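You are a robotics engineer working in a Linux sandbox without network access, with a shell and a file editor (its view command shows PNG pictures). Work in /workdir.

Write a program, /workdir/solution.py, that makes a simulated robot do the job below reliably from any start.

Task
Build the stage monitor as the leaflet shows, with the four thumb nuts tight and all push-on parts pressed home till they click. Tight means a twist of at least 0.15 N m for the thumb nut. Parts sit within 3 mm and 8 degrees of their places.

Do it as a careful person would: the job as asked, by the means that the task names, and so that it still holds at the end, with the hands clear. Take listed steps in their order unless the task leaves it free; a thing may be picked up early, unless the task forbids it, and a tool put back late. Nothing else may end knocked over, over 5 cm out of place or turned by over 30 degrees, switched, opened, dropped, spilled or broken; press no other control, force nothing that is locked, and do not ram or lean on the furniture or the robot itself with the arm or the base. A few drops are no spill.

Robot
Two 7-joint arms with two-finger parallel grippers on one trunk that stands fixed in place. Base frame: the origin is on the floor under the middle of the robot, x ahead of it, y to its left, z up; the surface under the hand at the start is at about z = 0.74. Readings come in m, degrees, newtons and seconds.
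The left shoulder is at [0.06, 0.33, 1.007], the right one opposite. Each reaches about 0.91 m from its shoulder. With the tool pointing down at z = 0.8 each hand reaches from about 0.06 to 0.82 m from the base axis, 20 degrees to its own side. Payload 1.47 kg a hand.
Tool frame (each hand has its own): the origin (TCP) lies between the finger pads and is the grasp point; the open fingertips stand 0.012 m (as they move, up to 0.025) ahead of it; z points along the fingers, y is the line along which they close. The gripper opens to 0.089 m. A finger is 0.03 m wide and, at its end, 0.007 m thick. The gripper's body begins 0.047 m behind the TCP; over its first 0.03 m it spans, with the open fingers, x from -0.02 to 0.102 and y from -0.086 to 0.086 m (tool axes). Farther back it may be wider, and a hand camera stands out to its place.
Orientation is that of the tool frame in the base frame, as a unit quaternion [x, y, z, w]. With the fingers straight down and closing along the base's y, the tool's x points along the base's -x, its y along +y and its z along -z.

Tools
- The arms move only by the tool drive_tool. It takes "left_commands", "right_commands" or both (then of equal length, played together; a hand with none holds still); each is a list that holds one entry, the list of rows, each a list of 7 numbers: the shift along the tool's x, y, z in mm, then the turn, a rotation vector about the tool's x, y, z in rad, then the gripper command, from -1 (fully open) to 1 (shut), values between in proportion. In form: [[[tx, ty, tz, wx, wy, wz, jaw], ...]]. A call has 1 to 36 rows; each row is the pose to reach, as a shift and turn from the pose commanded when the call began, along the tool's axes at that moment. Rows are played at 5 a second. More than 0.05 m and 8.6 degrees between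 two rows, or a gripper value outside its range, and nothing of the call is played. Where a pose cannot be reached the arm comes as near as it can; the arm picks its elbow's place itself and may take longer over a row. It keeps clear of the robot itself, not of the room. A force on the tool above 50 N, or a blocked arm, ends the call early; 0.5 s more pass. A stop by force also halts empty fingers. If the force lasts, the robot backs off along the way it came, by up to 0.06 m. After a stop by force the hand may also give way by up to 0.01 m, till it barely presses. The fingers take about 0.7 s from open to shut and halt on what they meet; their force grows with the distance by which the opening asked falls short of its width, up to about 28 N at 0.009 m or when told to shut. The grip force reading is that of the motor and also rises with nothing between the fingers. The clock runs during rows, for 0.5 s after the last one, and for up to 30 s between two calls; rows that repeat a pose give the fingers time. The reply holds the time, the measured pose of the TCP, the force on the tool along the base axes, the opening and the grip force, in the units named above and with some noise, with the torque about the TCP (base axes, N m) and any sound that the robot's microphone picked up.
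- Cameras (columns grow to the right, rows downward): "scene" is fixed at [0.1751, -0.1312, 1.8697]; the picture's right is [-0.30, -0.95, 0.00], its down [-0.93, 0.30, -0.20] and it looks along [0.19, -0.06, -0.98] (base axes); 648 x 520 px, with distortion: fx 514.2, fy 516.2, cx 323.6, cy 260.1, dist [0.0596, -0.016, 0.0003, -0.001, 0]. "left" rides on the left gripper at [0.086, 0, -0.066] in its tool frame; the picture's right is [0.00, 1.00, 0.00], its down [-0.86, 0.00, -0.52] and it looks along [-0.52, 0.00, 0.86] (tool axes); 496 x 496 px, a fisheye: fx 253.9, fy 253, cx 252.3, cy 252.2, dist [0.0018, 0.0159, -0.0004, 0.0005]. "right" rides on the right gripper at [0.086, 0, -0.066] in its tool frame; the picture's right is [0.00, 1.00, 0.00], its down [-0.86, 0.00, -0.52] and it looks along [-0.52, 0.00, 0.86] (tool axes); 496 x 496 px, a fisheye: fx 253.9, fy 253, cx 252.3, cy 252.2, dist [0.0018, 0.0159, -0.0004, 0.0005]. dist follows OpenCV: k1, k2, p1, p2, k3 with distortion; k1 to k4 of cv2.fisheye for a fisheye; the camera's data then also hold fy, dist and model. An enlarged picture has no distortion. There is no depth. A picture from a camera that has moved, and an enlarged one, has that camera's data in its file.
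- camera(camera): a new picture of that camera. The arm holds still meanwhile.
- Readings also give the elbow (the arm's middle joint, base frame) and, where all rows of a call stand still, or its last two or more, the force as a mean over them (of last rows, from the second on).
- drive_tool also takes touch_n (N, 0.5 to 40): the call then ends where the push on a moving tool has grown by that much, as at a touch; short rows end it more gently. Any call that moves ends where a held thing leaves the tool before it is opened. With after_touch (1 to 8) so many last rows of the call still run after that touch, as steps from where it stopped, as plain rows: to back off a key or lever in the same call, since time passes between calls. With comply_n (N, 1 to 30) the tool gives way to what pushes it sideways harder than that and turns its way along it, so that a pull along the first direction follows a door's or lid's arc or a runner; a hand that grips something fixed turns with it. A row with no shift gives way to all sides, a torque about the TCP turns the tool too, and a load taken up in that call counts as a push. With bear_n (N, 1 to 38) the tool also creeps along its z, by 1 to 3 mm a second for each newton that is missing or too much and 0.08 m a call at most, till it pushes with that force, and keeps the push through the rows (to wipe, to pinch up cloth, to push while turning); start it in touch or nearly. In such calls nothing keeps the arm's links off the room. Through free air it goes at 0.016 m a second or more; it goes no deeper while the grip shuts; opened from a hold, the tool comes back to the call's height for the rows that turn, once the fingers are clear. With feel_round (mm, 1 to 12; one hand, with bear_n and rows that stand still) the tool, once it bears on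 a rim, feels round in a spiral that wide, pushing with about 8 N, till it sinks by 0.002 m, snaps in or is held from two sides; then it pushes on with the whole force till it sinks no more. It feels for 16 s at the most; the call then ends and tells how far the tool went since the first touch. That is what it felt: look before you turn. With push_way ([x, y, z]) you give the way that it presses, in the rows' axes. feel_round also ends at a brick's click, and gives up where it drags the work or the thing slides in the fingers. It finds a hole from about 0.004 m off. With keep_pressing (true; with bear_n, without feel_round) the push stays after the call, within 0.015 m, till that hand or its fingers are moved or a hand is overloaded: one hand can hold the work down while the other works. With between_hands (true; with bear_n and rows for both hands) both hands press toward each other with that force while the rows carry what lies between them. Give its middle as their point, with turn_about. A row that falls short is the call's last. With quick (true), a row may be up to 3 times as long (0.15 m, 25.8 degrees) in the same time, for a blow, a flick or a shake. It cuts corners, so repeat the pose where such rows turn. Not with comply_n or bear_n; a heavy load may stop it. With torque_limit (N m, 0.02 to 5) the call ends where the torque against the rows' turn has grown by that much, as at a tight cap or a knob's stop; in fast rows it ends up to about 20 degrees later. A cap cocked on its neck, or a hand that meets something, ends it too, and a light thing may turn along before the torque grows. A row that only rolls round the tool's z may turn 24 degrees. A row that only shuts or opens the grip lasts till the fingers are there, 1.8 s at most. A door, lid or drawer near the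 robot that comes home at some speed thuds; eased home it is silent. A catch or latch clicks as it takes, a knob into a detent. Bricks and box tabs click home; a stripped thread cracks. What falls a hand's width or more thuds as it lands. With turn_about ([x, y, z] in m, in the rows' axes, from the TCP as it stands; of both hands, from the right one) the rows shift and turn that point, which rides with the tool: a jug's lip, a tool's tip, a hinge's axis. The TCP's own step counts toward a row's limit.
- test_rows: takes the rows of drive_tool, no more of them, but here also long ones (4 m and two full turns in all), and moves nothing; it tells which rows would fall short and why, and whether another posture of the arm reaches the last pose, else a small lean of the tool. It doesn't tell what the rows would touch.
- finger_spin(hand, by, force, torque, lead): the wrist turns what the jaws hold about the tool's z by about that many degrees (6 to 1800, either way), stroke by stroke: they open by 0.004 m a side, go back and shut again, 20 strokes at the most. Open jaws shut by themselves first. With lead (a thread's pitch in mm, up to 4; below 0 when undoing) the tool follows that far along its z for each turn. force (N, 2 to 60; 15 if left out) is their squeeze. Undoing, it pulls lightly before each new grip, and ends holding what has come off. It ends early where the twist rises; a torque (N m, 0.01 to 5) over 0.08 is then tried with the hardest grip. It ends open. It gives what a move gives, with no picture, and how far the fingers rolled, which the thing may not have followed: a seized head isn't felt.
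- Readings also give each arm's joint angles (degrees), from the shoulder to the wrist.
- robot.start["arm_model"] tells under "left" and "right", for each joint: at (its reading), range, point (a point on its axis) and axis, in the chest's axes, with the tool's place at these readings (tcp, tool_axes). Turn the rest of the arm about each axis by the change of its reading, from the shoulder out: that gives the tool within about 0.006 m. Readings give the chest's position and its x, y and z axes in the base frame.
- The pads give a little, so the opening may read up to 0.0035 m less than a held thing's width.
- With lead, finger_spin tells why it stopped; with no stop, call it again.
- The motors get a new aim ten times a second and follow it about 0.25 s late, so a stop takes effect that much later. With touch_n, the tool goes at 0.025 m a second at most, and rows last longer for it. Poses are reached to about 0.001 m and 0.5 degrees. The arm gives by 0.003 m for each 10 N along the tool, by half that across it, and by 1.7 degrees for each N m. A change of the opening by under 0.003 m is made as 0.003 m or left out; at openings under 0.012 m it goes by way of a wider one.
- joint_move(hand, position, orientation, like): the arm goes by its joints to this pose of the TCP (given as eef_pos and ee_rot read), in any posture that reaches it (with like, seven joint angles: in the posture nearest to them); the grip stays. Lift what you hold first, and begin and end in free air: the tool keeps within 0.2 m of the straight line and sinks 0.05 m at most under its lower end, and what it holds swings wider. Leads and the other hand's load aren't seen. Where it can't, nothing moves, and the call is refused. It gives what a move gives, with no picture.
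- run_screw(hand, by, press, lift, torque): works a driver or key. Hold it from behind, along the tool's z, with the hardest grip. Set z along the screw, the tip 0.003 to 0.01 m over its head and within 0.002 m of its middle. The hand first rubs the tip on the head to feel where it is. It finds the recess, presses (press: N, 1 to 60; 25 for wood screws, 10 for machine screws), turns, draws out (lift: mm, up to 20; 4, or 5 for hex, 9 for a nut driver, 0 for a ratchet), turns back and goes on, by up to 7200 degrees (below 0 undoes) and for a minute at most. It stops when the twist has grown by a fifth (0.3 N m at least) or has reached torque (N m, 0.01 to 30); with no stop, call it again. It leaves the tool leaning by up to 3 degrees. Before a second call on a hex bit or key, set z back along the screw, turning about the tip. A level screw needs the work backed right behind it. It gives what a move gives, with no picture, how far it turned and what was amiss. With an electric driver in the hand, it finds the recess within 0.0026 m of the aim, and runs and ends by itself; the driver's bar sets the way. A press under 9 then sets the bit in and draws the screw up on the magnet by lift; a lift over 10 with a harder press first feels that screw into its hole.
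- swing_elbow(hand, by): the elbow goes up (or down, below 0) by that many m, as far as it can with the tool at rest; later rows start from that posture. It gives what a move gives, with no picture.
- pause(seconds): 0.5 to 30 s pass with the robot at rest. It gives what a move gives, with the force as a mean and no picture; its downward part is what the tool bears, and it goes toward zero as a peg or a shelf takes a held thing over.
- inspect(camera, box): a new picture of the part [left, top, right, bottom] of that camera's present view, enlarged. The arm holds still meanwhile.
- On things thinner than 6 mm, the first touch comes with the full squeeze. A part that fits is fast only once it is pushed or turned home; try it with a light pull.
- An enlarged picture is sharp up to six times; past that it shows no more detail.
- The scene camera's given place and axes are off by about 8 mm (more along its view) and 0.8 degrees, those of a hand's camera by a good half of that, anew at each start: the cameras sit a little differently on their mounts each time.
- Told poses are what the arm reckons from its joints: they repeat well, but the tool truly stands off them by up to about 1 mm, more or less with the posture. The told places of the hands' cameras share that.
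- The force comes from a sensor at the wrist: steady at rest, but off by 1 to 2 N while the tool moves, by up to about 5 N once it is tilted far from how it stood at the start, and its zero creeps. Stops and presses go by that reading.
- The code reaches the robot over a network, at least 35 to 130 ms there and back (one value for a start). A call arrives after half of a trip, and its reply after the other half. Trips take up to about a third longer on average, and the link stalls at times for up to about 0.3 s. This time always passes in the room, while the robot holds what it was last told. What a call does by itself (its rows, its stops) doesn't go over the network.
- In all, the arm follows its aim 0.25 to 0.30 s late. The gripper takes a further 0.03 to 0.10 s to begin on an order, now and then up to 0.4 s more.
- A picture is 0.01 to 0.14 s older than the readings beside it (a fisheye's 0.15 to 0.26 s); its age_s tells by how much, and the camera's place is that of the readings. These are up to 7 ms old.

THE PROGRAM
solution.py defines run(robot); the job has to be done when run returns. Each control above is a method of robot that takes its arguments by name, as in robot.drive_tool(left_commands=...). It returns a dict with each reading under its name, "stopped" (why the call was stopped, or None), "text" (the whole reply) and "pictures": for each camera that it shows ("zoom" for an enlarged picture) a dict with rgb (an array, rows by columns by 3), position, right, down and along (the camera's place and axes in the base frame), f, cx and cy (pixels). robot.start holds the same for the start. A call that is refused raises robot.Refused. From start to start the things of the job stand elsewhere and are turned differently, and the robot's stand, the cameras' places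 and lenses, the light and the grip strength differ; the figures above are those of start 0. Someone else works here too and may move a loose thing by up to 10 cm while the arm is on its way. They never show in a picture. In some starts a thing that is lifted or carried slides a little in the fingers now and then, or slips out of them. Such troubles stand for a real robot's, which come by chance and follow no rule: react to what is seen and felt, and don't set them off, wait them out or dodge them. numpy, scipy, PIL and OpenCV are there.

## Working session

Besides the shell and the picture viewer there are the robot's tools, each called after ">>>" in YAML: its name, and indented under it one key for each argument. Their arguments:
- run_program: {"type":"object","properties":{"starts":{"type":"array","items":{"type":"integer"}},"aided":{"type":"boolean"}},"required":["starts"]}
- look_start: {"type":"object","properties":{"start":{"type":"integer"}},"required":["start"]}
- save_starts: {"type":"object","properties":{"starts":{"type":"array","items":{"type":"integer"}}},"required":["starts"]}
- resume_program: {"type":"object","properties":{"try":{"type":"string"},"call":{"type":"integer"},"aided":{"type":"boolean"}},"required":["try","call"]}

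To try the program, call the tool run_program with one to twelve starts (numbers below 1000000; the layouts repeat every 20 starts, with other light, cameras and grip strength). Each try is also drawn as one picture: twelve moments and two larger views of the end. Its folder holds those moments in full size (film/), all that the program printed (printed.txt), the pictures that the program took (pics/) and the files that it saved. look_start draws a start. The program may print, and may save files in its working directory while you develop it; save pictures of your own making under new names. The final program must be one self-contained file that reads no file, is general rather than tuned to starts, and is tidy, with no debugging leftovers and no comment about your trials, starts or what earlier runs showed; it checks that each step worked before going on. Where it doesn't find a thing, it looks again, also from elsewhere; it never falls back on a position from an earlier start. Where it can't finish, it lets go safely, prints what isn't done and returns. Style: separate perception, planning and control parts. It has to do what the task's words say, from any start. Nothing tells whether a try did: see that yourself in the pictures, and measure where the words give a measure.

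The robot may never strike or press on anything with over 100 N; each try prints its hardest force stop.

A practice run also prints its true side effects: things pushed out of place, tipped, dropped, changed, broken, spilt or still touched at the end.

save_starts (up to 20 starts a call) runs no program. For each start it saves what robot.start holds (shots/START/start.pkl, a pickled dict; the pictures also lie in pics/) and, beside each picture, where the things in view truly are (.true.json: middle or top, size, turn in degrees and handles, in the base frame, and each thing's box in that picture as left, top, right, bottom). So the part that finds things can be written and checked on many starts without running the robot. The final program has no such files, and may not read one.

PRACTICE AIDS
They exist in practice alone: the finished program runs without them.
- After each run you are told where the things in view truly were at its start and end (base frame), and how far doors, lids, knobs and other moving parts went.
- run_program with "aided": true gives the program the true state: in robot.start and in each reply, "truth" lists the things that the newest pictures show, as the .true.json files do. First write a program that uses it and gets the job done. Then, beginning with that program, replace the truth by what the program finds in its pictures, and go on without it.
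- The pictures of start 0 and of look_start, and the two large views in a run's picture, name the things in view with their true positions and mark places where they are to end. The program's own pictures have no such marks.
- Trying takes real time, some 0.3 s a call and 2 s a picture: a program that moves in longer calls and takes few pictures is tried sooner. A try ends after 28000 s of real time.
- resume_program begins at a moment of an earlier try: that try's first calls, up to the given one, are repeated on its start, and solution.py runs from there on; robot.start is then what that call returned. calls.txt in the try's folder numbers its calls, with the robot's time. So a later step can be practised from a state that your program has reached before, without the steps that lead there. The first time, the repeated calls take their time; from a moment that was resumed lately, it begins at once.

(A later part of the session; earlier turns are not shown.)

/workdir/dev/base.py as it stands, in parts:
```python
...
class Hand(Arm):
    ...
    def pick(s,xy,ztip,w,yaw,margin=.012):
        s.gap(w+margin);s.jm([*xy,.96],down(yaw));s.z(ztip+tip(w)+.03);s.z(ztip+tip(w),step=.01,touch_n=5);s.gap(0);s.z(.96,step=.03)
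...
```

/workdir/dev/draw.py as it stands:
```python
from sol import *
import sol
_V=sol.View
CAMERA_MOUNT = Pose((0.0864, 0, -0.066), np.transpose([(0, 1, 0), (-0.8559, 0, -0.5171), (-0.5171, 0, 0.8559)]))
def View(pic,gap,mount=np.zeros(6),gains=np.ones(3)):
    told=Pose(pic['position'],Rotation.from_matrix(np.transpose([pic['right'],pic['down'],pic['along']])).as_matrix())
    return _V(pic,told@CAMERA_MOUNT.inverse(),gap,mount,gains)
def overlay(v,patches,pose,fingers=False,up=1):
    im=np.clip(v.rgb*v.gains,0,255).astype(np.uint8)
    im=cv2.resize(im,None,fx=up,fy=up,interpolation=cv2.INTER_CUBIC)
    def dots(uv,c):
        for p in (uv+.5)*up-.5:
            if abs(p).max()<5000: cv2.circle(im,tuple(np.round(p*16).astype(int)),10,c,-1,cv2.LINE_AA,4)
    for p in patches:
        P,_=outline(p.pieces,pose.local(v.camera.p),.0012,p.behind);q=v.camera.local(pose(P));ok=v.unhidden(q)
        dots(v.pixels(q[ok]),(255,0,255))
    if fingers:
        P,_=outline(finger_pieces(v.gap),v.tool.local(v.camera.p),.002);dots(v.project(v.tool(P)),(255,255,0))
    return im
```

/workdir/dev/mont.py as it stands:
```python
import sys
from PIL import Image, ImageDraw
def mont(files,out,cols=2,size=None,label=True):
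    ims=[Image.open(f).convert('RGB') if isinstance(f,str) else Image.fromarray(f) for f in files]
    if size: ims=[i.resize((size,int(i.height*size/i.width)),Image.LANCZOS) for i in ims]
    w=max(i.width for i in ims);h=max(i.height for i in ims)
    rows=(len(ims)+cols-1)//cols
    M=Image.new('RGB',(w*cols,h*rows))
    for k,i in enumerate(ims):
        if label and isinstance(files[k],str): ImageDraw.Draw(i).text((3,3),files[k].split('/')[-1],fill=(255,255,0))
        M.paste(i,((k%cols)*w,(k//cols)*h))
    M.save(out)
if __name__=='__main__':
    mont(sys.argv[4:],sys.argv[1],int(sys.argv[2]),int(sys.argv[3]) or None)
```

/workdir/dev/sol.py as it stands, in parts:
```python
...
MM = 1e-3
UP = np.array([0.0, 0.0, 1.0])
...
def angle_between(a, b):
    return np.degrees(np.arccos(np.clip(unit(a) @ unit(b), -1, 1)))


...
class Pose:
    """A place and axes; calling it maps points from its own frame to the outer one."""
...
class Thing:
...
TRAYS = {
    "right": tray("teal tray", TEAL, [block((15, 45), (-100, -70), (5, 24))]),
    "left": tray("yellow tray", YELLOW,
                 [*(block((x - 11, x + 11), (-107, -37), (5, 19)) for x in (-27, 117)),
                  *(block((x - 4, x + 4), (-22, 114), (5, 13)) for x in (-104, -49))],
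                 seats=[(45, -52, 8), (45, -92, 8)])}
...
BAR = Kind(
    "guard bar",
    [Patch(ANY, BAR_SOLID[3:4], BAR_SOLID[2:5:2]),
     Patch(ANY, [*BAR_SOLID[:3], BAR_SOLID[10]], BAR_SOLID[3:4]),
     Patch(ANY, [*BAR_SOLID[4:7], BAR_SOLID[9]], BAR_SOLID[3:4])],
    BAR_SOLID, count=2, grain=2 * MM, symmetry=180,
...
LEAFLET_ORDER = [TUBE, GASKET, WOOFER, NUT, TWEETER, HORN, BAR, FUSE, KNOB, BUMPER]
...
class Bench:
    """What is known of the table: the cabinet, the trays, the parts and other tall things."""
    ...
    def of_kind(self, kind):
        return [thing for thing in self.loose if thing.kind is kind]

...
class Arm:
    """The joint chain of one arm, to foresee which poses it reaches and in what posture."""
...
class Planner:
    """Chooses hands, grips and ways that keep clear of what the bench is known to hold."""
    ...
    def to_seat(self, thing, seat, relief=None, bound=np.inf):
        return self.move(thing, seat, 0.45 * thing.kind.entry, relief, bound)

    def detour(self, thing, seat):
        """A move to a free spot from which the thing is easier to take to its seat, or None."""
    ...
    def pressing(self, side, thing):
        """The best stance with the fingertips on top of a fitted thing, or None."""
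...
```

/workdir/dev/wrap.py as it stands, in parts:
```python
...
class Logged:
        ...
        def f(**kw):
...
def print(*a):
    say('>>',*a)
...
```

```bash
cd /workdir && cat src/d2_plan.py src/e_hand.py
```

```text
class Relief:
    """The height of everything on the table, on a grid of millimetres."""

    CORNER, SHAPE = np.array([0.0, -1.0]), (1500, 1000)
    MARGIN_COSTS = {1: 3.0, 3: 1.0, 5: 0.3, 9: 0.0}  # of passing things so many mm away

    def __init__(self, pieces):
        heights = np.full(self.SHAPE, TABLE, np.float32)
        for piece in sorted(pieces, key=lambda piece: piece[:, 2].max()):
            hull = cv2.convexHull(np.int32((piece[:, :2] - self.CORNER) / MM * 16))
            cv2.fillConvexPoly(heights, hull, float(piece[:, 2].max()), shift=4)
        self.heights = heights
        self.widened = {
            margin: cv2.dilate(heights, cv2.getStructuringElement(cv2.MORPH_ELLIPSE, (2 * margin + 1,) * 2))
            for margin in self.MARGIN_COSTS}

    def cells(self, points):
        columns, rows = np.moveaxis(np.rint((points[..., :2] - self.CORNER) / MM).astype(int), -1, 0)
        return np.clip(rows, 0, self.SHAPE[0] - 1), np.clip(columns, 0, self.SHAPE[1] - 1)

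    def lifts(self, poses, shape):
        """For each margin and pose, how far the shape must be lifted to be clear of everything."""
        points = np.array([pose(shape) for pose in poses])
        cells = self.cells(points)
        return np.array([(heights[cells] - points[..., 2]).max(1)
                         for heights in self.widened.values()])

    def free_spot(self, tray):
        """The point of a tray's floor that is farthest from everything in it."""
        points = tray.pose(block(range(-110, 61, 5), range(-90, 91, 5), (5,)))
        room = cv2.distanceTransform(np.uint8(self.heights < TRAY_FLOOR + 2 * MM), cv2.DIST_L2, 5)
        return points[room[self.cells(points)].argmax()]


def skin(pieces, spacing):
    """Points all over the surfaces of convex pieces, about that far apart."""
    points = []
    for piece in pieces:
        for a, b, c in piece[ConvexHull(piece, qhull_options="QJ").simplices]:
            n = int(np.linalg.norm([b - a, c - b, a - c], axis=1).max() / spacing) + 1
            points += [a + (b - a) * i / n + (c - a) * j / n
                       for i in range(n + 1) for j in range(n + 1 - i)]
    points = np.array(points)
    return points[np.unique(np.rint(points / spacing * 1.5), axis=0, return_index=True)[1]]


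@cache
def hand_shape(*gaps):
    """Points on the hand with its fingers at each of the openings."""
    fingers = [finger_pieces(gap) for gap in gaps]
    return np.vstack([skin(HAND_BODY, 0.018), *(skin(pieces[4:], 0.012) for pieces in fingers),
                      *(skin(pieces[:4], 0.007) for pieces in fingers),
                      *(piece for pieces in fingers for piece in pieces)])


@dataclass
class Grip:
    """A way to hold a thing: the tool's pose in its frame, and the opening round it."""
    tool: Pose
    gap: float
    cost: float


@dataclass
class Stance:
    """A place for the tool, which has to stay higher by lift to be clear."""
    tool: Pose
    joints: np.ndarray
    lift: float
    cost: float


@dataclass
class Move:
    side: str
    thing: Thing
    grip: Grip
    pick: Stance
    put: Stance
    cost: float


def gripping(kind, axes, hold, offset=0.0, depth=None):
    """The tool's pose with the hold on its pads, offset along x and depth behind the tips."""
    on_pad = (offset, 0, fingertip(kind.width) - (kind.depth if depth is None else depth))
    return Pose(np.array(hold) * MM - axes @ on_pad, axes)


def grips(thing):
    """The ways to hold a thing as it lies, the surest first."""
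    kind, found = thing.kind, []
    lying = 45 < thing.tilt < 135
    base = 90 if lying else 0 if thing.tilt < 45 else 180
    for heading, lean, side, offset, deeper, spare in itertools.product(
            kind.headings, (0, 12, -12, 25, -25, 40, 55), (1, -1) if lying else (1,),
            (0, 4, -4, 8, -8, 11, -11), (0, 4) if lying else (0, -2.5, -4.7), (10, 6)):
        if deeper >= 0 or kind.hold[:2] == (0, 0) and kind is not BAR:
            tool = gripping(kind, facing(heading, lean + side * base), kind.hold,
                            offset * MM, kind.depth + deeper * MM)
            cost = (abs(lean) / (80 if lying else 12) + (offset / 11) ** 2 * (0.6 if lying else 1.5)
                    + (0.1 if deeper > 0 else deeper ** 2 / 10) + (10 - spare) * 0.2)
            found.append(Grip(tool, kind.width + spare * MM, cost))
    return sorted(found, key=lambda grip: grip.cost)


def alike(kind, pose):
    """The poses that the kind's symmetry makes the same as this one."""
    if not kind.symmetry and abs(pose.axis[2]) < 0.9:
        level = unit(np.cross(UP, pose.axis))
        pose = Pose(pose.p, np.transpose([level, np.cross(pose.axis, level), pose.axis]))
    return [pose @ Pose(R=turn_z(angle)) for angle in range(0, 360, kind.symmetry or 15)]


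def stances(arm, relief, tools, shape, leeway=0.0):
    """Those of the tool's poses in which the shape is clear, if lifted by leeway at most."""
    tools = [tool for tool in tools if abs(tool.R[2, 1]) < 0.12 and tool.axis[2] < 0.2]
    if not tools:
        return []
    lifts = np.maximum(relief.lifts(tools, shape) + 0.8 * MM, 0)
    costs = np.array([*Relief.MARGIN_COSTS.values()])[:, None] + lifts / max(leeway, MM)
    costs[lifts > leeway] = np.inf
    clear = [(tool, lifts[costs[:, k].argmin(), k], costs[:, k].min())
             for k, tool in enumerate(tools) if np.isfinite(costs[:, k].min())]
    if not clear:
        return []
    joints, strain = arm.postures([tool.shifted(UP * rise) for rise in (0, 0.07) for tool, _, _ in clear])
    strain = strain.reshape(2, -1).max(0)
    strain[~(abs(joints[:len(clear), 6] - joints[len(clear):, 6]) < 60)] = np.inf
    return [Stance(tool, q, lift, cost + load)
            for (tool, lift, cost), q, load in zip(clear, joints, strain) if np.isfinite(load)]


def sight_line(thing, grip):
    """Points between the camera and a thing that is about to be gripped, in the tool's frame."""
    hold = grip.tool.local(np.array(thing.kind.hold) * MM)
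    return np.linspace(hold, LENS - (0, 0, 0.025), 16)[3:]


class Planner:
    """Chooses hands, grips and ways that keep clear of what the bench is known to hold."""

    def __init__(self, arms, bench):
        self.arms, self.bench = arms, bench
        self.chance, self.daring = np.random.default_rng(0), 0.0

    def whim(self):
        """A random cost that grows with daring, so that a failed way is not tried over and over."""
        return self.daring * self.chance.random()

    def sides(self, point):
        """The hands in the order of their nearness to a point, each with a cost for using it."""
        near, far = ("left", "right") if self.bench.cabinet.local(point)[1] > 0 else ("right", "left")
        return (near, 0.0), (far, 2.0)

    def move(self, thing, goal, leeway, relief=None, bound=np.inf):
        """The cheapest way to take the thing to the goal in one grip, or None."""
        kind, best = thing.kind, None
        relief = relief or Relief(self.bench.pieces(without=thing))
        for grip in grips(thing):
            if grip.cost > bound - 0.3:
                break
            shape = hand_shape(kind.width, grip.gap)
            for side, cost in self.sides(thing.middle):
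                if grip.cost + cost > bound - 0.3:
                    break
                picks = stances(self.arms[side], relief,
                                [pose @ grip.tool for pose in alike(kind, thing.pose)],
                                np.vstack([shape, sight_line(thing, grip)]))
                puts = picks and stances(self.arms[side], relief,
                                         [pose @ grip.tool for pose in alike(kind, goal)], shape, leeway)
                for stance in picks + puts:
                    stance.cost += self.whim()
                for pick, put in itertools.product(picks, puts):
                    total = (grip.cost + cost + pick.cost + put.cost
                             + abs(pick.joints - put.joints).max() / 400)
                    if total < bound:
                        best, bound = Move(side, thing, grip, pick, put, total), total
        return best

    def to_seat(self, thing, seat, relief=None, bound=np.inf):
        return self.move(thing, seat, 0.45 * thing.kind.entry, relief, bound)

    def detour(self, thing, seat):
        """A move to a free spot from which the thing is easier to take to its seat, or None."""
        kind, best, bound = thing.kind, None, np.inf
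        relief = Relief(self.bench.pieces(without=thing))
        for tray in self.bench.trays.values():
            spot = relief.free_spot(tray)
            for rest in [rest for rest in kind.rests if rest[0] < 135 and not rest[1]]:
                poses = list(resting_poses(kind, rest, spot))
                for pose in poses[::len(poses) // 8 or 1]:
                    first = self.move(thing, pose, 3 * MM, relief, min(bound, 12))
                    second = first and self.to_seat(Thing(kind, pose), seat, relief,
                                                    min(bound - first.cost, 6))
                    if second:
                        best, bound = first, first.cost + second.cost
            if best:
                return best
        return None

    def pressing(self, side, thing):
        """The best stance with the fingertips on top of a fitted thing, or None."""
        kind = thing.kind
        top = thing.pose(UP * kind.corners[:, 2].max()) + UP * fingertip(kind.press_gap)
        found = stances(self.arms[side], Relief(self.bench.pieces(without=thing)),
                        [Pose(top, facing(thing.pose.heading + h)) for h in range(0, 360, 15)],
                        hand_shape(kind.press_gap))
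        return min(found, key=lambda stance: stance.cost + self.whim(), default=None)

    def route(self, side, start, joints, goal, goal_joints, shape):
        """Poses that carry the shape from start to goal, low but clear of everything between."""
        count = 3 * int(max(np.linalg.norm(goal.p - start.p) / 0.03,
                            np.linalg.norm(goal_joints - joints) / 6) + 2) + 1
        turns = self.arms[side].forward(np.linspace(joints, goal_joints, count))[1]
        turns[[0, -1]] = start.R, goal.R
        poses = [Pose(p, R) for p, R in zip(np.linspace(start.p, goal.p, count), turns)]
        pieces = [piece for piece in self.bench.pieces() if piece[:, 2].max() < 1.0]
        lifts = np.maximum(Relief(pieces).lifts(poses, shape)[-1] + 0.012, 0)
        heights = np.array([pose.p[2] for pose in poses]) + lifts
        outline_points = np.r_[np.c_[np.arange(count), heights], [[0, 0], [count - 1, 0]]]
        arch = np.sort([k for k in ConvexHull(outline_points).vertices if k < count])
        heights = np.interp(np.arange(count), arch, heights[arch])
        corners = [start, *(pose.at_height(z) for pose, z in zip(poses[::3], heights[::3])), goal]
        return [pose for a, b in zip(corners, corners[1:]) for pose in line(a, b, 0.04)]

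    def gate(self, side, pose, gap):
        """A reachable pose like this one, high enough to swing to, and its joint angles."""
        arm = self.arms[side]
        pose = pose.shifted(UP * max(SWING_HEIGHT - pose(hand_shape(gap))[:, 2].min(), 0))
        inward = unit((arm.shoulder - pose.p) * (1, 1, 0))
        poses = [pose.shifted(inward * distance) for distance in np.arange(0, 0.2, 0.025)]
        joints, strain = arm.postures(poses)
        best = np.argmin(strain + np.arange(len(poses)))
        if not np.isfinite(strain[best]):
            raise Mishap(f"the {side} hand cannot get there")
        return poses[best], joints[best]

    def vantage(self, side, target, heading, height):
        """A pose that looks down on the target, leaning as far as reach needs, and its joints."""
        arm, R = self.arms[side], facing(heading)
        axis = np.cross(unit((target - arm.shoulder) * (1, 1, 0)), UP)
        offset = UP * (height - target[2]) - 0.02 * R[:, 0]
        leans = [turn(axis * np.radians(lean)) for lean in range(0, 41, 8)]
        poses = [Pose(target + lean @ offset, lean @ R) for lean in leans]
        joints, strain = arm.postures(poses)
        best = np.argmin(strain + np.arange(len(poses)))
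        return (poses[best], joints[best]) if np.isfinite(strain[best]) else None


# ======================================================================================
# Control
# ======================================================================================

class Hand:
    """Moves one arm and its gripper, and keeps their latest readings."""

    def __init__(self, robot, side):
        self.robot, self.side = robot, side
        self.arm, self.camera = Arm(robot.start, side), Camera(robot, side)
        self.jaw, self.clicks = -1.0, 0
        self.read(robot.start)

    def read(self, reply):
        self.pose = Pose(reply[f"{self.side}_eef_pos"],
                         Rotation.from_quat(reply[f"{self.side}_ee_rot"]).as_matrix())
        self.joints = np.array(reply[f"{self.side}_joint angles"])
        self.force = np.array(reply[f"{self.side}_contact_force"])
        self.gap = reply[f"{self.side}_finger_gap"]
        self.clicks += sum(line.count("snap") for line in reply["text"].splitlines()
                           if line.startswith("heard"))
        return reply["stopped"]

    def drive(self, poses, **options):
        """Goes through the poses, taken from where the tool is; tells why it stopped, if it did."""
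        for first in range(0, len(poses), 36):
            steps = [self.pose.inverse() @ pose for pose in poses[first:first + 36]]
            rows = [[*(step.p / MM).tolist(), *Rotation.from_matrix(step.R).as_rotvec().tolist(),
                     self.jaw] for step in steps]
            stopped = self.read(self.robot.drive_tool(**{f"{self.side}_commands": [rows]}, **options))
            if stopped:
                return stopped
        return None

    def follow(self, poses):
        """Goes through the poses in free air and comes to rest."""
        stopped = self.drive([*poses, poses[-1]])
        if stopped:
            raise Mishap(f"the {self.side} hand {stopped}")

    def glide(self, goal, step=0.03):
        self.follow(line(self.pose, goal, step))

    def swing(self, goal, joints):
        stopped = self.read(self.robot.joint_move(
            hand=self.side, position=goal.p.tolist(), like=joints.tolist(),
            orientation=Rotation.from_matrix(goal.R).as_quat().tolist()))
        if stopped:
            raise Mishap(f"the {self.side} hand {stopped}")

    def feel(self, goal, force, step=3 * MM):
        """Moves toward the goal till it is there or pushes with the force; tells if it touched."""
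        return bool(self.drive(line(self.pose, goal, step), touch_n=force))

    def set_gap(self, gap):
        self.jaw = float(np.clip(1 - 2 * gap / FULL_GAP, -1, 1))
        self.drive([self.pose] * 2)

    def look(self):
        self.read(self.robot.pause(seconds=0.5))
        return self.camera.glance(self.pose, self.gap)
```

```bash
cd /workdir && cat dev/build.sh dev/wrap.py dev/data.py dev/exp_collect.py dev/t_survey.py; ls dev runs; ls runs/014_start3 | head; ls shots/0 shots/0/pics
```

```text
#!/bin/bash
# usage: build.sh [extra files...]  -> solution.py with dev logging
cd /workdir; cat src/*.py "$@" dev/wrap.py > solution.py; cat src/*.py > dev/sol.py; python3 -c "import ast;ast.parse(open('solution.py').read())"


# ---------------------------------------------------------------- dev logging
import pickle as _pk, time as _tm, traceback as _tb
class Logged:
    def __init__(s,r):
        s._r=r;s.start=r.start;s.Refused=r.Refused;s.n=0;s.t=r.start['t'];s.log=[('start',{},s.strip(r.start))];s.f=open('log.txt','w');s.w0=_tm.time();s.notes=[]
        Logged.me=s
    def strip(s,r):
        o={k:v for k,v in r.items() if k!='pictures'}
        o['pictures']={c:{k:v for k,v in p.items() if k!='rgb'} for c,p in r.get('pictures',{}).items()}
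        return o
    def say(s,*a): s.f.write('# '+' '.join(map(str,a))+'\n');s.f.flush()
    def note(s,tag,**kw): s.notes.append((s.n,tag,kw))
    def save(s):
        _pk.dump((s.log,s.notes),open('log.pkl','wb'));s.say('wall %.0f sim %.0f calls %d'%(_tm.time()-s.w0,s.t,s.n))
    def __getattr__(s,k):
        def f(**kw):
            try: r=getattr(s._r,k)(**kw)
            except s.Refused as e:
                s.say('REFUSED',k,str(e)[:300]);raise
            s.n+=1;s.t=r.get('t',s.t);s.log.append((k,kw,s.strip(r)))
            if k not in('camera','inspect'):
                h=kw.get('hand') or ('left' if 'left_commands' in kw else 'right')
                ex=[l[:200] for l in r['text'].split('\n') if not l.startswith(('left_','right_','chest','t:','stops so far','stopped in row','truth')) and 'joints allow' not in l]
                st=r['stopped'];st='' if not st else 'TOUCH' if 'changed' in st else st[:110]
                R=Rotation.from_quat(r[h+'_ee_rot']).as_matrix() if h+'_ee_rot' in r else None
                if R is not None: s.f.write('%d %.0f %s %s p %s h%.0f t%.0f F %s gap %.1f %s %s %s\n'%(s.n,s.t,h[0],k[:5],np.round(np.array(r[h+'_eef_pos'])*1e3,1).tolist(),bearing(R[:,0]),angle_between(R[:,2],-UP),np.round(r[h+'_contact_force']).astype(int).tolist(),r[h+'_finger_gap']*1e3,{a:b for a,b in kw.items() if a not in('hand','position','orientation','like','left_commands','right_commands')} or '',st,ex or ''));s.f.flush()
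            return r
        return f
def say(*a): Logged.me.say(*a)
def note(tag,**kw): Logged.me.note(tag,**kw)
_inner=run
_print=print
def print(*a):
    say('>>',*a)
def run(robot):
    robot=Logged(robot)
    try: _inner(robot)
    except Exception:
        say(_tb.format_exc());_print(_tb.format_exc())
    finally: robot.save()
import pickle,glob,os,numpy as np,cv2
np.set_printoptions(suppress=True,precision=2,linewidth=170)
class Run:
    def __init__(s,d):
        s.d=d;s.log,s.notes=pickle.load(open(d+'/log.pkl','rb'))
        fs=sorted((f for f in glob.glob(d+'/pics/*.png') if not os.path.basename(f).startswith('000')),key=lambda f:int(os.path.basename(f).split('_')[0]))
        s.files=dict(zip([n for n,l in enumerate(s.log) if l[0] in('camera','inspect')],fs))
    def pic(s,n):
        (c,p),=s.log[n][2]['pictures'].items();p=dict(p)
        p['rgb']=cv2.imread(s.files[n])[...,::-1].copy();return p
    def tagged(s,tag,side=None): return [n for n,t,k in s.notes if t==tag and (side is None or k.get('side')==side)]
    def truth(s,n=None):
        g=lambda r:(lambda t:t['things'] if isinstance(t,dict) else t)(r.get('truth') or [])
        if n is not None: return g(s.log[n][2])
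        o={}
        for k,a,r in s.log:
            for t in g(r): o[t['name'],tuple(t['centre'])]=t
        return list(o.values())
def survey(k): return Run(glob.glob('/workdir/runs/01[12]_start%d'%k)[0])
def find_cab(v):
    res=.003;o=np.array([.15,-.7,.84])
    im=v.ortho(o,[res,0,0],[0,res,0],260,300)
    w=(im[...,0]-im[...,2])/(im.sum(-1)+60)
    w=np.clip(w,0,.15)
    best=(-9,)
    g=(np.mgrid[:131,:131][::-1].transpose(1,2,0)-65)*res*1e3
    for yaw in range(-180,180,3):
        q=g@turn_z(yaw)[:2,:2]
        t=(abs(q[...,0])<95)&(abs(q[...,1])<150);m=(abs(q[...,0])<115)&(abs(q[...,1])<170)
        for x,y,r in [(0,62,49),(0,-60,20),(62,-82,16),(-62,-82,16)]: t&=np.hypot(q[...,0]-x,q[...,1]-y)>r
        t=(t-t[m].mean())*m
        s=cv2.matchTemplate(w,t.astype(np.float32),cv2.TM_CCORR)/(t*t).sum()
        _,mx,_,at=cv2.minMaxLoc(s)
        if mx>best[0]: best=(mx,yaw,o[:2]+(np.array(at)+65)*res)
    return best
def run(robot):
    K={s:Kinematics(robot.start,s) for s in('left','right')}
    def jm(side,pose):
        q=K[side].posture(pose)
        pivot=pose.at_height(.8).p;ax=np.cross(unit((pivot-K[side].points[0])*[1,1,0]),UP);p0=pose
        for lean in (8,16,24,32,40):
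            if q is not None: break
            R=turn(ax*np.radians(lean));pose=Pose(pivot+R@(p0.p-pivot),R@p0.R);q=K[side].posture(pose)
        if q is None: say('no posture',pose.p,pose.heading);return
        robot.joint_move(hand=side,position=pose.p.tolist(),orientation=Rotation.from_matrix(pose.R).as_quat().tolist(),like=q.tolist())
    def shot(side,tag,still=True):
        if still: robot.pause(seconds=.5)
        p=robot.camera(camera=side)['pictures'][side];note(tag,side=side);return View(p)
    def tiles(side,v,c,n,size,z,tag):
        for i in range(n[0]):
            for j in range(n[1]):
                m=np.r_[c+(np.array([i,j])-(np.array(n)-1)/2)*size,z]
                uv=v.project(m+np.array([[1,1,0],[1,-1,0],[-1,1,0],[-1,-1,0]])*size/2)
                h=np.ptp(uv,axis=0).max()/2+3;cc=np.clip((uv.max(0)+uv.min(0))/2,h,496-h)
                robot.inspect(camera=side,box=[int(x) for x in(*(cc-h),*(cc+h))]);note(tag,side=side)
    jm('left',Pose([.32,.15,1.05],facing(180)))
    jm('right',Pose([.5,-.25,1.1],facing(180)))
    v=shot('right','overview');sc,yaw,c=find_cab(v);say('cab',sc,yaw,c);note('cab',c=c,yaw=yaw)
    def calib(side):
        for h,z in((180,1.05),(-90,.98),(0,1.05),(90,.98),(45,1.0),(-135,1.0)):
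            R=facing(h);jm(side,Pose(np.r_[c,z]-R[:,0]*.02,R));v=shot(side,'calib');tiles(side,v,c,(1,2),.17,.84,'calibz')
    calib('right')
    m=c+[0,-.37]
    for h in(180,-90,0):
        R=facing(h);jm('right',Pose(np.r_[m,1.05]-R[:,0]*.02,R));v=shot('right','survey');tiles('right',v,m,(3,3),.17,.75,'surveyz')
    jm('right',Pose([.32,c[1]-.42,1.05],facing(180)))
    calib('left')
    m=c+[-.02,.3]
    for h in(180,-90):
        R=facing(h);jm('left',Pose(np.r_[m,1.05]-R[:,0]*.02,R));v=shot('left','survey');tiles('left',v,m,(2,2),.2,.75,'surveyz')
from fake import *
import sys,time
FakeEye.close_up=Camera.close_up
def one(k):
    b=Bench();t0=time.time();nz=0;o=[]
    for side,off,kinds in(('left',.3,SEARCH_ORDER[:3]),('right',-.31,SEARCH_ORDER[3:])):
        e=FakeEye(k,side,0);b.cabinet=e.cab;c=np.r_[e.cab.p[:2]+[-.02,off],TRAY_FLOOR]
        b.find_tray(e,TRAYS[side],c)
        for kind in kinds: b.search(e,kind,c+[0,-.04*(side=='right'),0])
        nz+=e.n
    T=[(NAMES[t['name']],np.array(t['centre']),t['tilt']) for t in e.run.truth() if t['name'] in NAMES]
    for t in b.loose:
        c=[(np.linalg.norm((p-t.middle)[:2]),p,tl) for K,p,tl in T if K is t.kind]
        d,p,tl=min(c,key=lambda x:x[0]) if c else (np.nan,t.middle,t.tilt)
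        if d>.004 or abs(tl-t.tilt)>8 or t.support<.6 or abs(p-t.middle)[2]>.006: o.append('%s s%.2f d%.0f z%.0f t%.0f/%.0f'%(t.kind.name,t.support,d*1e3,(t.middle-p)[2]*1e3,t.tilt,tl))
    print(k,'%.0fs'%(time.time()-t0),nz,'trays',['%.0f %.2f'%(t.pose.heading,t.support) for t in b.trays.values()],'missing',[K.name for K in SEARCH_ORDER if b.missing(K)],o,flush=True)
    return b.cabinet.p,b.cabinet.R,[(t.kind.name,t.pose.p,t.pose.R,t.support) for t in [*b.trays.values(),*b.loose]]
if __name__=='__main__':
    import multiprocessing as mp
    cv2.setNumThreads(1)
    ks=list(map(int,sys.argv[1:])) or range(20)
    R=mp.Pool(2).map(one,ks,1)
    if len(R)==20: pickle.dump(R,open('benches.pkl','wb'))
dev:
ba.py
base.py
benches.pkl
build.sh
cal.pkl
data.py
draw.py
exp_collect.py
exp_shape.py
fake.py
mont.py
showlog.sh
sol.py
t_bar.py
t_cal.py
t_dims.py
t_dims2.py
t_match.py
t_mos.py
t_show.py
t_survey.py
t_tmp.py
t_tray.py
t_ver.py
vis.py
wrap.py

runs:
002_start5
003_start5
004_start12
005_start12
006_start12
007_start12
008_start12
009_start12
011_start0
011_start1
011_start10
011_start11
011_start2
011_start3
011_start4
011_start5
011_start6
011_start7
011_start8
011_start9
012_start12
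012_start13
012_start14
012_start15
012_start16
012_start17
012_start18
012_start19
013_start3
014_start3
calls.txt
film
film.png
log.pkl
log.txt
pics
printed.txt
solution.py
shots/0:
pics
start.pkl

shots/0/pics:
000_left.json
000_left.png
000_left.true.json
000_right.json
000_right.png
000_right.true.json
000_scene.json
000_scene.png
000_scene.true.json
```

View /workdir/start0/pics/000_scene.png

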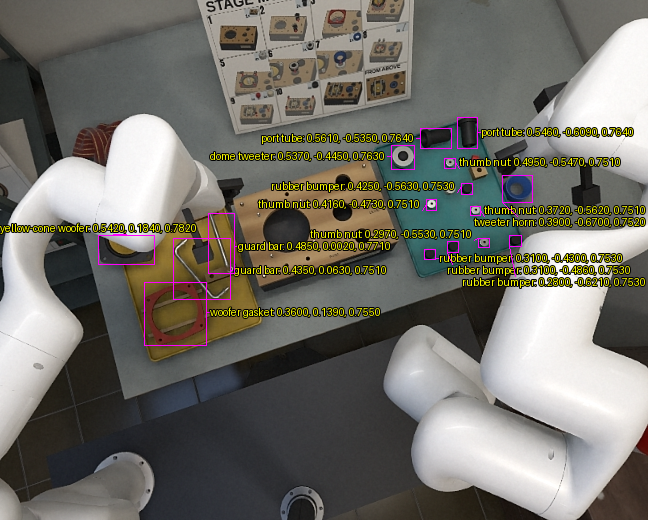

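```bash
cd /workdir && ./dev/build.sh && cat dev/fake.py | head -60 && cat > dev/t_plan.py <<'EOF'
from sol import *
import pickle,sys,time
np.set_printoptions(suppress=True,precision=2,linewidth=170)
KINDS={k.name:k for k in [*LEAFLET_ORDER,*TRAYS.values()]}
B=pickle.load(open('benches.pkl','rb'))
def load(k):
    p,R,things=B[k];b=Bench();b.cabinet=Pose(p,R)
    for n,p,R,s in things:
        t=Thing(KINDS[n],Pose(p,R),s)
        if 'tray' in n: b.trays[t.kind]=t
        else: b.loose.append(t)
    st=pickle.load(open('/workdir/shots/%d/start.pkl'%k,'rb'))
    return b,Planner({s:Arm(st,s) for s in('left','right')},b)
def desc(m):
    g=m.grip
    return '%s c%.1f(g%.1f p%.1f u%.1f) gap%.0f h%.0f/%.0f t%.0f/%.0f lift%.1f'%(m.side[0],m.cost,g.cost,m.pick.cost,m.put.cost,g.gap*1e3,m.pick.tool.heading,m.put.tool.heading,angle_between(m.pick.tool.axis,-UP),angle_between(m.put.tool.axis,-UP),m.put.lift*1e3)
def one(k):
    b,P=load(k);out=[];T0=time.time()
    for kind in LEAFLET_ORDER:
        for seat in kind.seats:
            goal=b.cabinet@Pose(np.array(seat)*MM)
            ts=[t for t in b.of_kind(kind) if not(kind is BAR and t.tilt>30)]
            if not ts: continue
            t0=time.time();best=None
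            for t in ts:
                m=P.to_seat(t,goal,bound=best.cost if best else 8)
                best=m or best
            tag=''
            if not best:
                best=P.detour(ts[0],goal);tag='DETOUR '
            t=best.thing if best else ts[0]
            dt=time.time()-t0
            b.loose.remove(t);f=Thing(kind,goal);b.fitted.append(f)
            pr=''
            if kind.press_gap is not None:
                s=P.pressing(best.side if best else 'right',f);pr='press %.1f'%s.cost if s else 'NOPRESS'
            if not best or best.cost>2.2 or dt>4 or tag or 'NO' in pr or V: out.append('  %s tilt%.0f %s%s %.1fs %s'%(kind.name,t.tilt,tag,desc(best) if best else 'NONE',dt,pr))
    print(k,'%.0fs\n'%(time.time()-T0)+'\n'.join(out),flush=True)
V=len(sys.argv)==2
if __name__=='__main__':
    import multiprocessing as mp
    cv2.setNumThreads(1)
    mp.Pool(2).map(one,list(map(int,sys.argv[1:])) or range(20),1)
EOF
cd dev && OMP_NUM_THREADS=1 OPENBLAS_NUM_THREADS=1 timeout 500 python3 t_plan.py 3
```

```text
from data import *
from draw import *
from mont import mont
cal=pickle.load(open('/workdir/dev/cal.pkl','rb'))
class FakeEye:
    def __init__(s,k,side,j):
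        r=survey(k);s.m,p,R,s.g=cal[k][side];n=r.tagged('survey',side)[j];cnt=9 if side=='right' else 4
        s.V=[View(r.pic(i),.0889,s.m,s.g) for i in range(n,n+cnt+1)];s.cab=Pose(p,R);s.wide=s.V[0];s.pic=r.pic(n+1);s.run=r;s.n=0
    def zoom(s,P,half):
        s.n+=1
        q=s.wide.camera.local(P);f=min(248/(half/q[2]*np.linalg.norm(q)/q[2]),1100)
        pic=dict(s.pic,f=f,cx=248-f*q[0]/q[2],cy=248-f*q[1]/q[2]);pic.pop('fy',0)
        u,v=np.meshgrid(np.arange(496),np.arange(496));d=np.dstack([(u-pic['cx'])/f,(v-pic['cy'])/f,u*0+1.])
        out=np.zeros((496,496,3),np.uint8)
        for V in s.V[1:]+s.V[:1]:
            if V is s.V[0]:
                ok=out.max(-1)==0
                if ok.any(): out[ok]=cv2.remap(V.rgb,np.float32(V.pixels(d)),None,cv2.INTER_LINEAR)[ok]
            else:
                a=V.focal[0]/f;M=np.array([[a,0,V.centre[0]-a*pic['cx']],[0,a,V.centre[1]-a*pic['cy']]])
                x=M[0,0]*np.arange(496)+M[0,2];y=M[1,1]*np.arange(496)+M[1,2];ok=((y>1)&(y<494))[:,None]&((x>1)&(x<494))
                if ok.any(): out[ok]=cv2.warpAffine(V.rgb,M,(496,496),flags=cv2.INTER_LINEAR|cv2.WARP_INVERSE_MAP)[ok]
        pic['rgb']=out;return View(pic,.0889,s.m,s.g)
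NAMES={'woofer gasket':GASKET,'yellow-cone woofer':WOOFER,'dome tweeter':TWEETER,'port tube':TUBE,'thumb nut':NUT,'tweeter horn':HORN,'guard bar':BAR,'rubber bumper':BUMPER,'level knob':KNOB,'red fuse':FUSE}
3 79s
  port tube tilt0 r c0.1(g0.0 p0.0 u0.0) gap52 h-105/-29 t0/0 lift0.3 1.4s press 0.0
  port tube tilt83 r c0.9(g0.2 p0.0 u0.3) gap52 h71/-89 t5/78 lift7.5 2.0s press 0.0
  gasket tilt0 l c0.4(g0.0 p0.0 u0.2) gap21 h-3/1 t0/0 lift1.9 0.1s 
  woofer tilt0 l c0.2(g0.0 p0.0 u0.1) gap32 h-93/-89 t0/0 lift0.0 0.2s 
  thumb nut tilt0 r c0.4(g0.0 p0.0 u0.3) gap31 h45/46 t0/0 lift0.0 0.3s 
  thumb nut tilt0 r c0.4(g0.0 p0.0 u0.3) gap31 h75/76 t0/0 lift0.0 0.2s 
  thumb nut tilt0 r c0.5(g0.0 p0.0 u0.3) gap31 h45/46 t0/0 lift0.0 0.1s 
  thumb nut tilt0 r c0.7(g0.0 p0.3 u0.3) gap31 h-0/1 t0/0 lift0.0 0.1s 
  tweeter tilt0 r c0.2(g0.0 p0.0 u0.1) gap60 h-30/16 t0/0 lift0.8 0.1s press 0.0
  horn tilt0 r c0.4(g0.0 p0.0 u0.3) gap68 h60/61 t0/0 lift2.5 0.1s press 0.0
  guard bar tilt0 DETOUR NONE 49.8s press 0.0
  guard bar tilt0 DETOUR NONE 21.0s press 0.0
  fuse tilt89 r c4.2(g0.6 p1.0 u2.3) gap27 h-23/166 t1/90 lift0.0 2.1s press 0.0
  level knob tilt0 r c0.4(g0.0 p0.0 u0.3) gap33 h120/121 t0/0 lift0.0 0.1s press 0.0
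  bumper tilt0 r c0.4(g0.0 p0.0 u0.3) gap32 h30/31 t0/0 lift0.0 0.3s press 0.0
  bumper tilt0 r c0.4(g0.0 p0.0 u0.3) gap32 h90/91 t0/0 lift0.0 0.2s press 0.0
  bumper tilt0 r c0.5(g0.0 p0.0 u0.3) gap32 h90/91 t0/0 lift0.0 0.2s press 0.0
  bumper tilt0 r c0.5(g0.0 p0.1 u0.3) gap32 h45/91 t0/0 lift0.0 0.1s press 0.0
```

```bash
cd /workdir && grep -n -i "bar" runs/009_start12/solution.py | head -30; tail -50 runs/009_start12/log.txt | cut -c1-220; cat runs/014_start3/log.txt | tail -30 | cut -c1-200
```

```text
133:    L.pick([.458,.005],.781,.011,-184);put(L,'bar',C(0,39),.84,-180,.011,.024,.08);leave(L,'bar',.011,.09)
F 30
   >> ['stops so far: 2, the hardest at 50 N', "stopped in row 9 (right hand): the force on the tool changed by as much as was asked; the commanded pose now lies on the row's line, as far along as the tool got"]
r go [ 0.3626 -0.3394  0.8485] err [ 0.3  0.  17.6] [0. 0. 0.] stopped in row 9 (right hand): the force on the tool changed by as much as was asked; the commanded pose now lies on the row's line, as far along as the tool
F 38
   >> ['stops so far: 2, the hardest at 50 N', "stopped in row 10 (right hand): the force on the tool changed by as much as was asked; the commanded pose now lies on the row's line, as far along as the tool got"]
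r go [ 0.3629 -0.3394  0.8461] err [ 0.  -0.1 19.9] [ 0.    0.16 -0.  ] stopped in row 10 (right hand): the force on the tool changed by as much as was asked; the commanded pose now lies on the row's line, as far along a
   >> ['stops so far: 2, the hardest at 50 N']
   gap 0.034 0.0343 0.0 215.1
   >> ['stops so far: 2, the hardest at 50 N']
r go [ 0.3629 -0.3395  0.96  ] err [-0.7 -0.1 -0.8] [-0.   -0.16 -0.16] None 216.5 F [0.1, -1.0, -0.3] gap 0.0343 [ -4 -33   2 148   1  65  87]
   like [-33. -14.   0. 126.   0.  68.  57.]
   >> ['stops so far: 2, the hardest at 50 N']
r jm [ 0.4  -0.55  1.  ] err [ 0.  -0.5 -0.9] [-0.16 -0.   -0.32] None 218.0 F [0.3, -0.8, 0.2] gap 0.0343 [-33 -14   0 126   0  68  57]
   >> ['stops so far: 2, the hardest at 50 N']
   gap 0.023 0.0226 0.0 220.4
   like [  39.    9.    0.  107.    0.   64. -145.]
   >> ['stops so far: 2, the hardest at 50 N']
l jm [0.458 0.005 0.96 ] err [-1.  -0.6 -0.5] [ 0.12  0.11 -0.13] None 222.0 F [-0.1, -0.1, 0.3] gap 0.0226 [  32    9    7  108   -1   64 -144]
   >> ['stops so far: 2, the hardest at 50 N']
l go [0.458  0.005  0.8359] err [ 0.5 -0.5  0. ] [ 0.    0.   -0.01] None 223.4 F [-0.2, -0.2, 0.0] gap 0.0226 [  38   18    2  117   -1   45 -144]
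   >> ['stops so far: 2, the hardest at 50 N']
l go [0.458  0.005  0.8059] err [ 0.1  0.3 -0.3] [ 0.    0.   -0.01] None 225.2 F [0.1, 0.0, 0.1] gap 0.0226 [  37   21    2  118   -1   41 -144]
   >> ['stops so far: 2, the hardest at 50 N']
   gap 0 0.0094 27.9 226.4
   >> ['stops so far: 2, the hardest at 50 N']
l go [0.458 0.005 0.96 ] err [-0.3  0.3  0.5] [ 0.    0.11 -0.01] None 228.4 F [-0.1, -0.2, -0.3] gap 0.0094 [  36    9    4  108   -1   64 -144]
   like [  52.   32.    0.   75.    0.   74. -128.]
   >> ['stops so far: 2, the hardest at 50 N']
l jm [ 0.4408 -0.1659  0.96  ] err [-0.1 -0.5  0.1] [ 0.11 -0.11 -0.23] None 230.1 F [-0.2, -0.1, -0.2] gap 0.0094 [  52   32    0   74    0   74 -128]
   >> ['stops so far: 2, the hardest at 50 N']
l go [ 0.4408 -0.1659  0.9139] err [-0.2  0.3  0.3] [ 0.11 -0.11 -0.11] None 231.1 F [-0.1, 0.0, 0.1] gap 0.0094 [  52   33    1   80    0   67 -127]
== seat z bar 0.888850477816791
   >> ['stops so far: 2, the hardest at 50 N', "stopped in row 6 (left hand): the force on the tool changed by as much as was asked; the commanded pose now lies on the row's line, as far along as the tool got"]
l go [ 0.4408 -0.1659  0.8789] err [ 0.  -0.3 18.2] [ 0.11  0.   -0.11] stopped in row 6 (left hand): the force on the tool changed by as much as was asked; the commanded pose now lies on the row's line, as far along as 
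F 15
   >> ['stops so far: 2, the hardest at 50 N', "stopped in row 8 (left hand): the force on the tool changed by as much as was asked; the commanded pose now lies on the row's line, as far along as the tool got"]
l go [ 0.4408 -0.1662  0.8771] err [-0.9 -0.2 18. ] [0.11 0.11 0.11] stopped in row 8 (left hand): the force on the tool changed by as much as was asked; the commanded pose now lies on the row's line, as far along as the
F 22
   >> ['stops so far: 2, the hardest at 50 N']
l go [ 0.4399 -0.1664  0.8751] err [ 0.  -0.2 12.1] [-0.23  0.11  0.23] None 237.9 F [-7.1, 5.9, 16.2] gap 0.0094 [  52   35    1   82   -1   64 -127]
F 30
   >> ['heard: snap', 'stops so far: 2, the hardest at 50 N']
l go [ 0.4399 -0.1664  0.8551] err [ 2.8  0.3 22.9] [-0.69 -1.03  0.34] None 240.8 F [-9.8, 14.1, 31.1] gap 0.0094 [  51   35    1   84   -1   61 -126]
F 38
   >> ['stops so far: 2, the hardest at 50 N']
l go [ 0.4399 -0.1664  0.8351] err [ 5.7 -0.4 10.7] [-0.69 -0.8   0.34] None 243.6 F [1.6, 2.5, 11.1] gap 0.0059 [  51   37    2   85   -1   57 -127]
   >> ['stops so far: 2, the hardest at 50 N']
   gap 0.023 0.0222 0.0 245.2
   >> ['stops so far: 2, the hardest at 50 N']
l go [ 0.4399 -0.1664  0.96  ] err [0.4 0.5 0.8] [-0.34 -0.23 -0.11] None 246.8 F [-0.2, 0.0, 0.3] gap 0.0226 [  50   32    4   75   -2   74 -126]
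34 40 r pause p [420.1, -136.6, 1036.7] h-180 t45 F [0, 0, 0] gap 30.0 {'seconds': 0.5}  
36 43 r drive p [419.5, -80.0, 980.2] h-180 t45 F [0, 0, 0] gap 30.0   
# err [-0.5  0.   0.2] [ 0.1  0.3 -0.1]
37 44 r pause p [419.5, -80.1, 980.3] h-180 t45 F [0, 0, 0] gap 30.0 {'seconds': 0.5}  
39 45 r pause p [419.6, -80.1, 980.3] h-180 t45 F [0, 0, 0] gap 30.0 {'seconds': 0.5}  
42 46 r drive p [430.5, -79.3, 980.0] h-180 t45 F [0, 0, 0] gap 30.0   
# err [10.5  0.7  0. ]
43 48 r drive p [419.9, -165.8, 1064.0] h180 t45 F [1, 0, 0] gap 30.0   
# EXC 'NoneType' object has no attribute 'round'
# like [  62.  -69.  -25.  144.  -24.  102. -133.]
44 51 l joint p [249.5, 299.9, 1049.6] h-180 t0 F [-1, 0, 0] gap 9.2   
# like [-29.  -3.   0. 123.   0.  60. 151.]
45 53 r joint p [449.5, -550.4, 949.7] h-180 t0 F [0, 0, 0] gap 30.0   
# goal [  4. -14.   0. 134.   0.  59. -26.]
46 61 r drive p [451.0, -299.2, 950.1] h30 t0 F [0, 0, 0] gap 30.0   
47 62 r drive p [450.1, -300.3, 950.1] h30 t0 F [0, 0, 0] gap 30.0   
# got [  3. -14.   2. 134.   0.  60. -26.] [ 0.1 -0.3  0.1]
# goal [ -28.   -9.    0.  161.   90.   85. -152.]
48 68 r drive p [419.9, -250.2, 950.6] h58 t85 F [0, 0, 0] gap 30.0   
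# got [  -6.   -9.  -22.  161.   88.   82. -152.] [-0.1 -0.2  0.6]
# goal [-21.  21.   0.  95. -22.  58.  80.]
49 76 r drive p [562.6, -530.6, 949.5] h-56 t7 F [0, 0, 0] gap 30.0   
50 78 r drive p [599.4, -600.4, 950.2] h-90 t20 F [0, 0, 0] gap 30.0   
# got [ 18.  28. -47.  96.   3.  55.  65.] [-0.6 -0.4  0.2]
# goal [  13.  -40.    0.  168.  -23.   19. -147.]
51 86 r drive p [444.9, -300.2, 948.1] h136 t29 F [0, 0, 0] gap 30.0   
52 88 r drive p [420.8, -250.0, 950.1] h180 t35 F [0, 0, -1] gap 30.0   
# got [  40.  -43.  -29.  164.  -59.   31. -122.] [0.8 0.  0.1]
# goal None
# wall 71 sim 88 calls 52
```

```bash
cd /workdir && python3 - <<'EOF'
import json,glob,collections
c=collections.Counter();ex={}
for f in sorted(glob.glob('shots/*/pics/*.true.json')):
    d=json.load(open(f));d=d['things'] if isinstance(d,dict) else d
    for t in d:
        c[t['name']]+=1;ex[t['name']]=t
for n in c: print(n,c[n],{k:v for k,v in ex[n].items() if k in('centre','size','top')})
EOF
grep -n "def \|^class " dev/draw.py; cat runs/014_start3/printed.txt | tail -5; python3 - <<'EOF'
import pickle,numpy as np
for k in range(0,20,3):
    s=pickle.load(open('/workdir/shots/%d/start.pkl'%k,'rb'));print(k,s['left_eef_pos'],s['right_eef_pos'],s['chest position'])
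print(s['arm_model']['right']['range'])
EOF
```

```text
woofer gasket 60 {'centre': [0.474, 0.153, 0.755], 'size': [0.114, 0.114, 0.005]}
yellow-cone woofer 60 {'centre': [0.626, 0.144, 0.782], 'size': [0.114, 0.114, 0.074]}
dome tweeter 60 {'centre': [0.637, -0.445, 0.763], 'size': [0.05, 0.05, 0.035]}
port tube 120 {'centre': [0.609, -0.604, 0.764], 'size': [0.042, 0.042, 0.059]}
thumb nut 240 {'centre': [0.476, -0.513, 0.751], 'size': [0.021, 0.02, 0.013]}
tweeter horn 60 {'centre': [0.555, -0.445, 0.757], 'size': [0.058, 0.058, 0.024]}
guard bar 120 {'centre': [0.586, 0.006, 0.771], 'size': [0.014, 0.158, 0.046]}
rubber bumper 240 {'centre': [0.41, -0.598, 0.753], 'size': [0.022, 0.021, 0.016]}
5:def View(pic,gap,mount=np.zeros(6),gains=np.ones(3)):
8:def overlay(v,patches,pose,fingers=False,up=1):
11:    def dots(uv,c):
0 [0.4634, -0.0111, 1.0453] [0.3556, -0.5333, 1.1258] [0.0, -0.0001, 1.007]
3 [0.3905, -0.0308, 1.0648] [0.3925, -0.5067, 1.0435] [-0.0, -0.0001, 1.0069]
6 [0.4561, -0.0746, 1.0378] [0.3548, -0.5499, 1.0314] [0.0, -0.0001, 1.0069]
9 [0.4943, -0.0159, 1.0538] [0.3167, -0.4612, 1.0595] [-0.0001, -0.0001, 1.0071]
12 [0.461, -0.0429, 0.9984] [0.4522, -0.4857, 1.0862] [0.0, 0.0002, 1.007]
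15 [0.4623, -0.0264, 1.072] [0.1868, -0.7101, 1.1134] [0.0, -0.0001, 1.0069]
18 [0.462, -0.0316, 0.9981] [0.3726, -0.5175, 1.1099] [0.0, 0.0, 1.0069]
[[-175.0, 175.0], [-116.0, 118.0], [-175.0, 175.0], [-3.0, 181.0], [-175.0, 175.0], [-95.0, 178.0], [-175.0, 175.0]]
```

```bash
cd /workdir && grep -h -i -B3 -A3 "rolled\|spin" runs/00[4-9]*/log.txt | cut -c1-420 | tail -40; grep -n "def put" -A28 runs/009_start12/solution.py | cut -c1-200
```

```text
   >> ["stopped in row 17 (right hand): the force on the tool changed by as much as was asked; the commanded pose now lies on the row's line, as far along as the tool got"]
r go [ 0.3958 -0.1879  0.856 ] err [-0.2 -0.2 24.1] [ 0.08  0.08 -0.  ] stopped in row 17 (right hand): the force on the tool changed by as much as was asked; the commanded pose now lies on the row's line, as far along as the tool got 139.7 F [0.0, -0.5, 0.3] gap 0.0207 [ 23 -13   0 146   0  47 113]
r   wait [ 0.3956 -0.1881  0.8801] err [0. 0. 0.] [0. 0. 0.] None 140.8 F [0.2, -0.6, 0.1] gap 0.0207 [ 23 -13   0 146   0  47 113]
   >> ['fingers rolled: 1130.0', 'strokes: 7']
r spin [ 0.395  -0.1887  0.8769] err [0. 0. 0.] [0. 0. 0.] None 208.3 F [0.2, -0.8, 0.1] gap 0.032 [ -2 -14  24 147   8  46 156]
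   >> ['fingers rolled: 1051.0', 'strokes: 8', 'stopped: the twist at the wrist rose to the torque asked for']
r spin [ 0.3951 -0.1886  0.8744] err [0. 0. 0.] [0. 0. 0.] the twist at the wrist rose to the torque asked for 284.5 F [0.0, -1.1, -0.1] gap 0.0324 [  1 -14  22 147   7  45 101]
   >> ['fingers rolled: 1.0', 'strokes: 2', 'stopped: the twist at the wrist rose to the torque asked for']
r spin [ 0.3952 -0.1883  0.8744] err [0. 0. 0.] [0. 0. 0.] the twist at the wrist rose to the torque asked for 295.9 F [0.2, -0.7, 0.0] gap 0.0312 [  1 -14  22 147   7  46 105]
   gap 0.032 0.0312 0.0 296.9
r go [ 0.3952 -0.1883  0.9344] err [-0.7  0.3  0.1] [ 0.    0.   -0.08] None 298.3 F [0.1, -1.0, -0.4] gap 0.0312 [  1 -20  21 141   8  57 104]
r go [ 0.3952 -0.1883  0.96  ] err [-0.7  0.2  0.1] [ 0.    0.   -0.08] None 299.4 F [-0.1, -0.5, -0.1] gap 0.0312 [  1 -22  20 138   8  62 104]
109:    def put(A,tag,xy,zseat,yaw,w,ztip_bottom,h=.03,steps=(5,15,22,30,38)):
110-        A.jm([*xy,.96],down(yaw));z=zseat+ztip_bottom+tip(w)
111-        A.z(z+(.055 if tag=='port' else .025));print('== seat z',tag,z);A.z(z-.01,step=.005,touch_n=steps[0]);press(A,steps[1:])
112-    def press(A,steps):
113-        for f in steps: print('F',f);A.dz(-.02,step=.002,touch_n=f)
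114-    def leave(A,tag,w,h=.04):
115-        A.gap(w+.012);A.z(.96)
116-    A.pick([.5376,-.6005],.793,.042,-90);put(A,'port',C(62,-82),.84-.047,-90,.042,.048);leave(A,'port',.042)
117-    A.pick([.5376,-.5255],.793,.042,-90);put(A,'port',C(-62,-82),.84-.047,-90,.042,.048,steps=(5,))
118-    A.gap(.054);A.dz(.015);A.gap(.03);press(A,(5,38,38));A.z(.96)
119-    A.pick([.5375,-.4454],.7635,.05,-180);put(A,'tweeter',C(0,-60),.84-.017,-90,.05,.0185,.04);leave(A,'tweeter',.05)
120-    A.pick([.4554,-.4456],.755,.058,-180);put(A,'horn',C(0,-60),.84,-90,.058,.01,.05);leave(A,'horn',.058)
121-    tipp=np.array([0.41716,-0.6382,0.75744]);top=np.array([0.3899,-0.62153,0.75397]);a=(tipp-top)/np.linalg.norm(tipp-top);cap=top+a*.007
122-    R=down(np.degrees(np.arctan2(-a[1],-a[0])),-25);g=np.array([0,0,tip(.018)-.002]);p=cap-R@g
123-    A.gap(.028);A.jm(p+[0,0,.15],R,best(A,p,R));A.go(p+[0,0,.02]);A.go(p,step=.005,touch_n=5);A.gap(0);A.dz(.2);A.held('fuse')
124-    at=R.T@a;ang=np.degrees(np.arccos(at[2]));print('ang',ang,at)
125-    R2=down(90,ang);print(R2@at)
126-    p2=np.r_[C(-66,-14),.84+.025]-R2@g
127-    A.jm(p2+[0,0,.1],R2,best(A,p2,R2));A.go(p2+[0,0,.01],hold=2);A.held('fuse2',.05);robot.camera(camera='scene');print('== seat')
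128-    A.go(p2-[0,0,.02],step=.002,touch_n=4);A.held('fuse3',.05);A.gap(.028);A.go(A.cp-R2[:,2]*.03+[0,0,.02]);A.dz(.1)
129-    A.gap(0);A.jm([*C(-66,-14),.96],down(-90));A.shot('fusein',[(np.r_[C(-66,-14),.85],.03)]);A.z(.9);print('== seat');A.z(.87,step=.004,touch_n=5);press(A,(15,22,30,38));A.z(.96)
130-    A.pick([.4154,-.5225],.750,.023,-90);put(A,'knob',C(0,-124),.842,-90,.023,.005);leave(A,'knob',.023)
131-    A.pick([.3106,-.5424],.748,.022,-90);put(A,'bumper',C(-79,-134),.84,-90,.022,.003);leave(A,'bumper',.022)
132-    A.jm([.4,-.55,1.0],down(-90))
133-    L.pick([.458,.005],.781,.011,-184);put(L,'bar',C(0,39),.84,-180,.011,.024,.08);leave(L,'bar',.011,.09)
```

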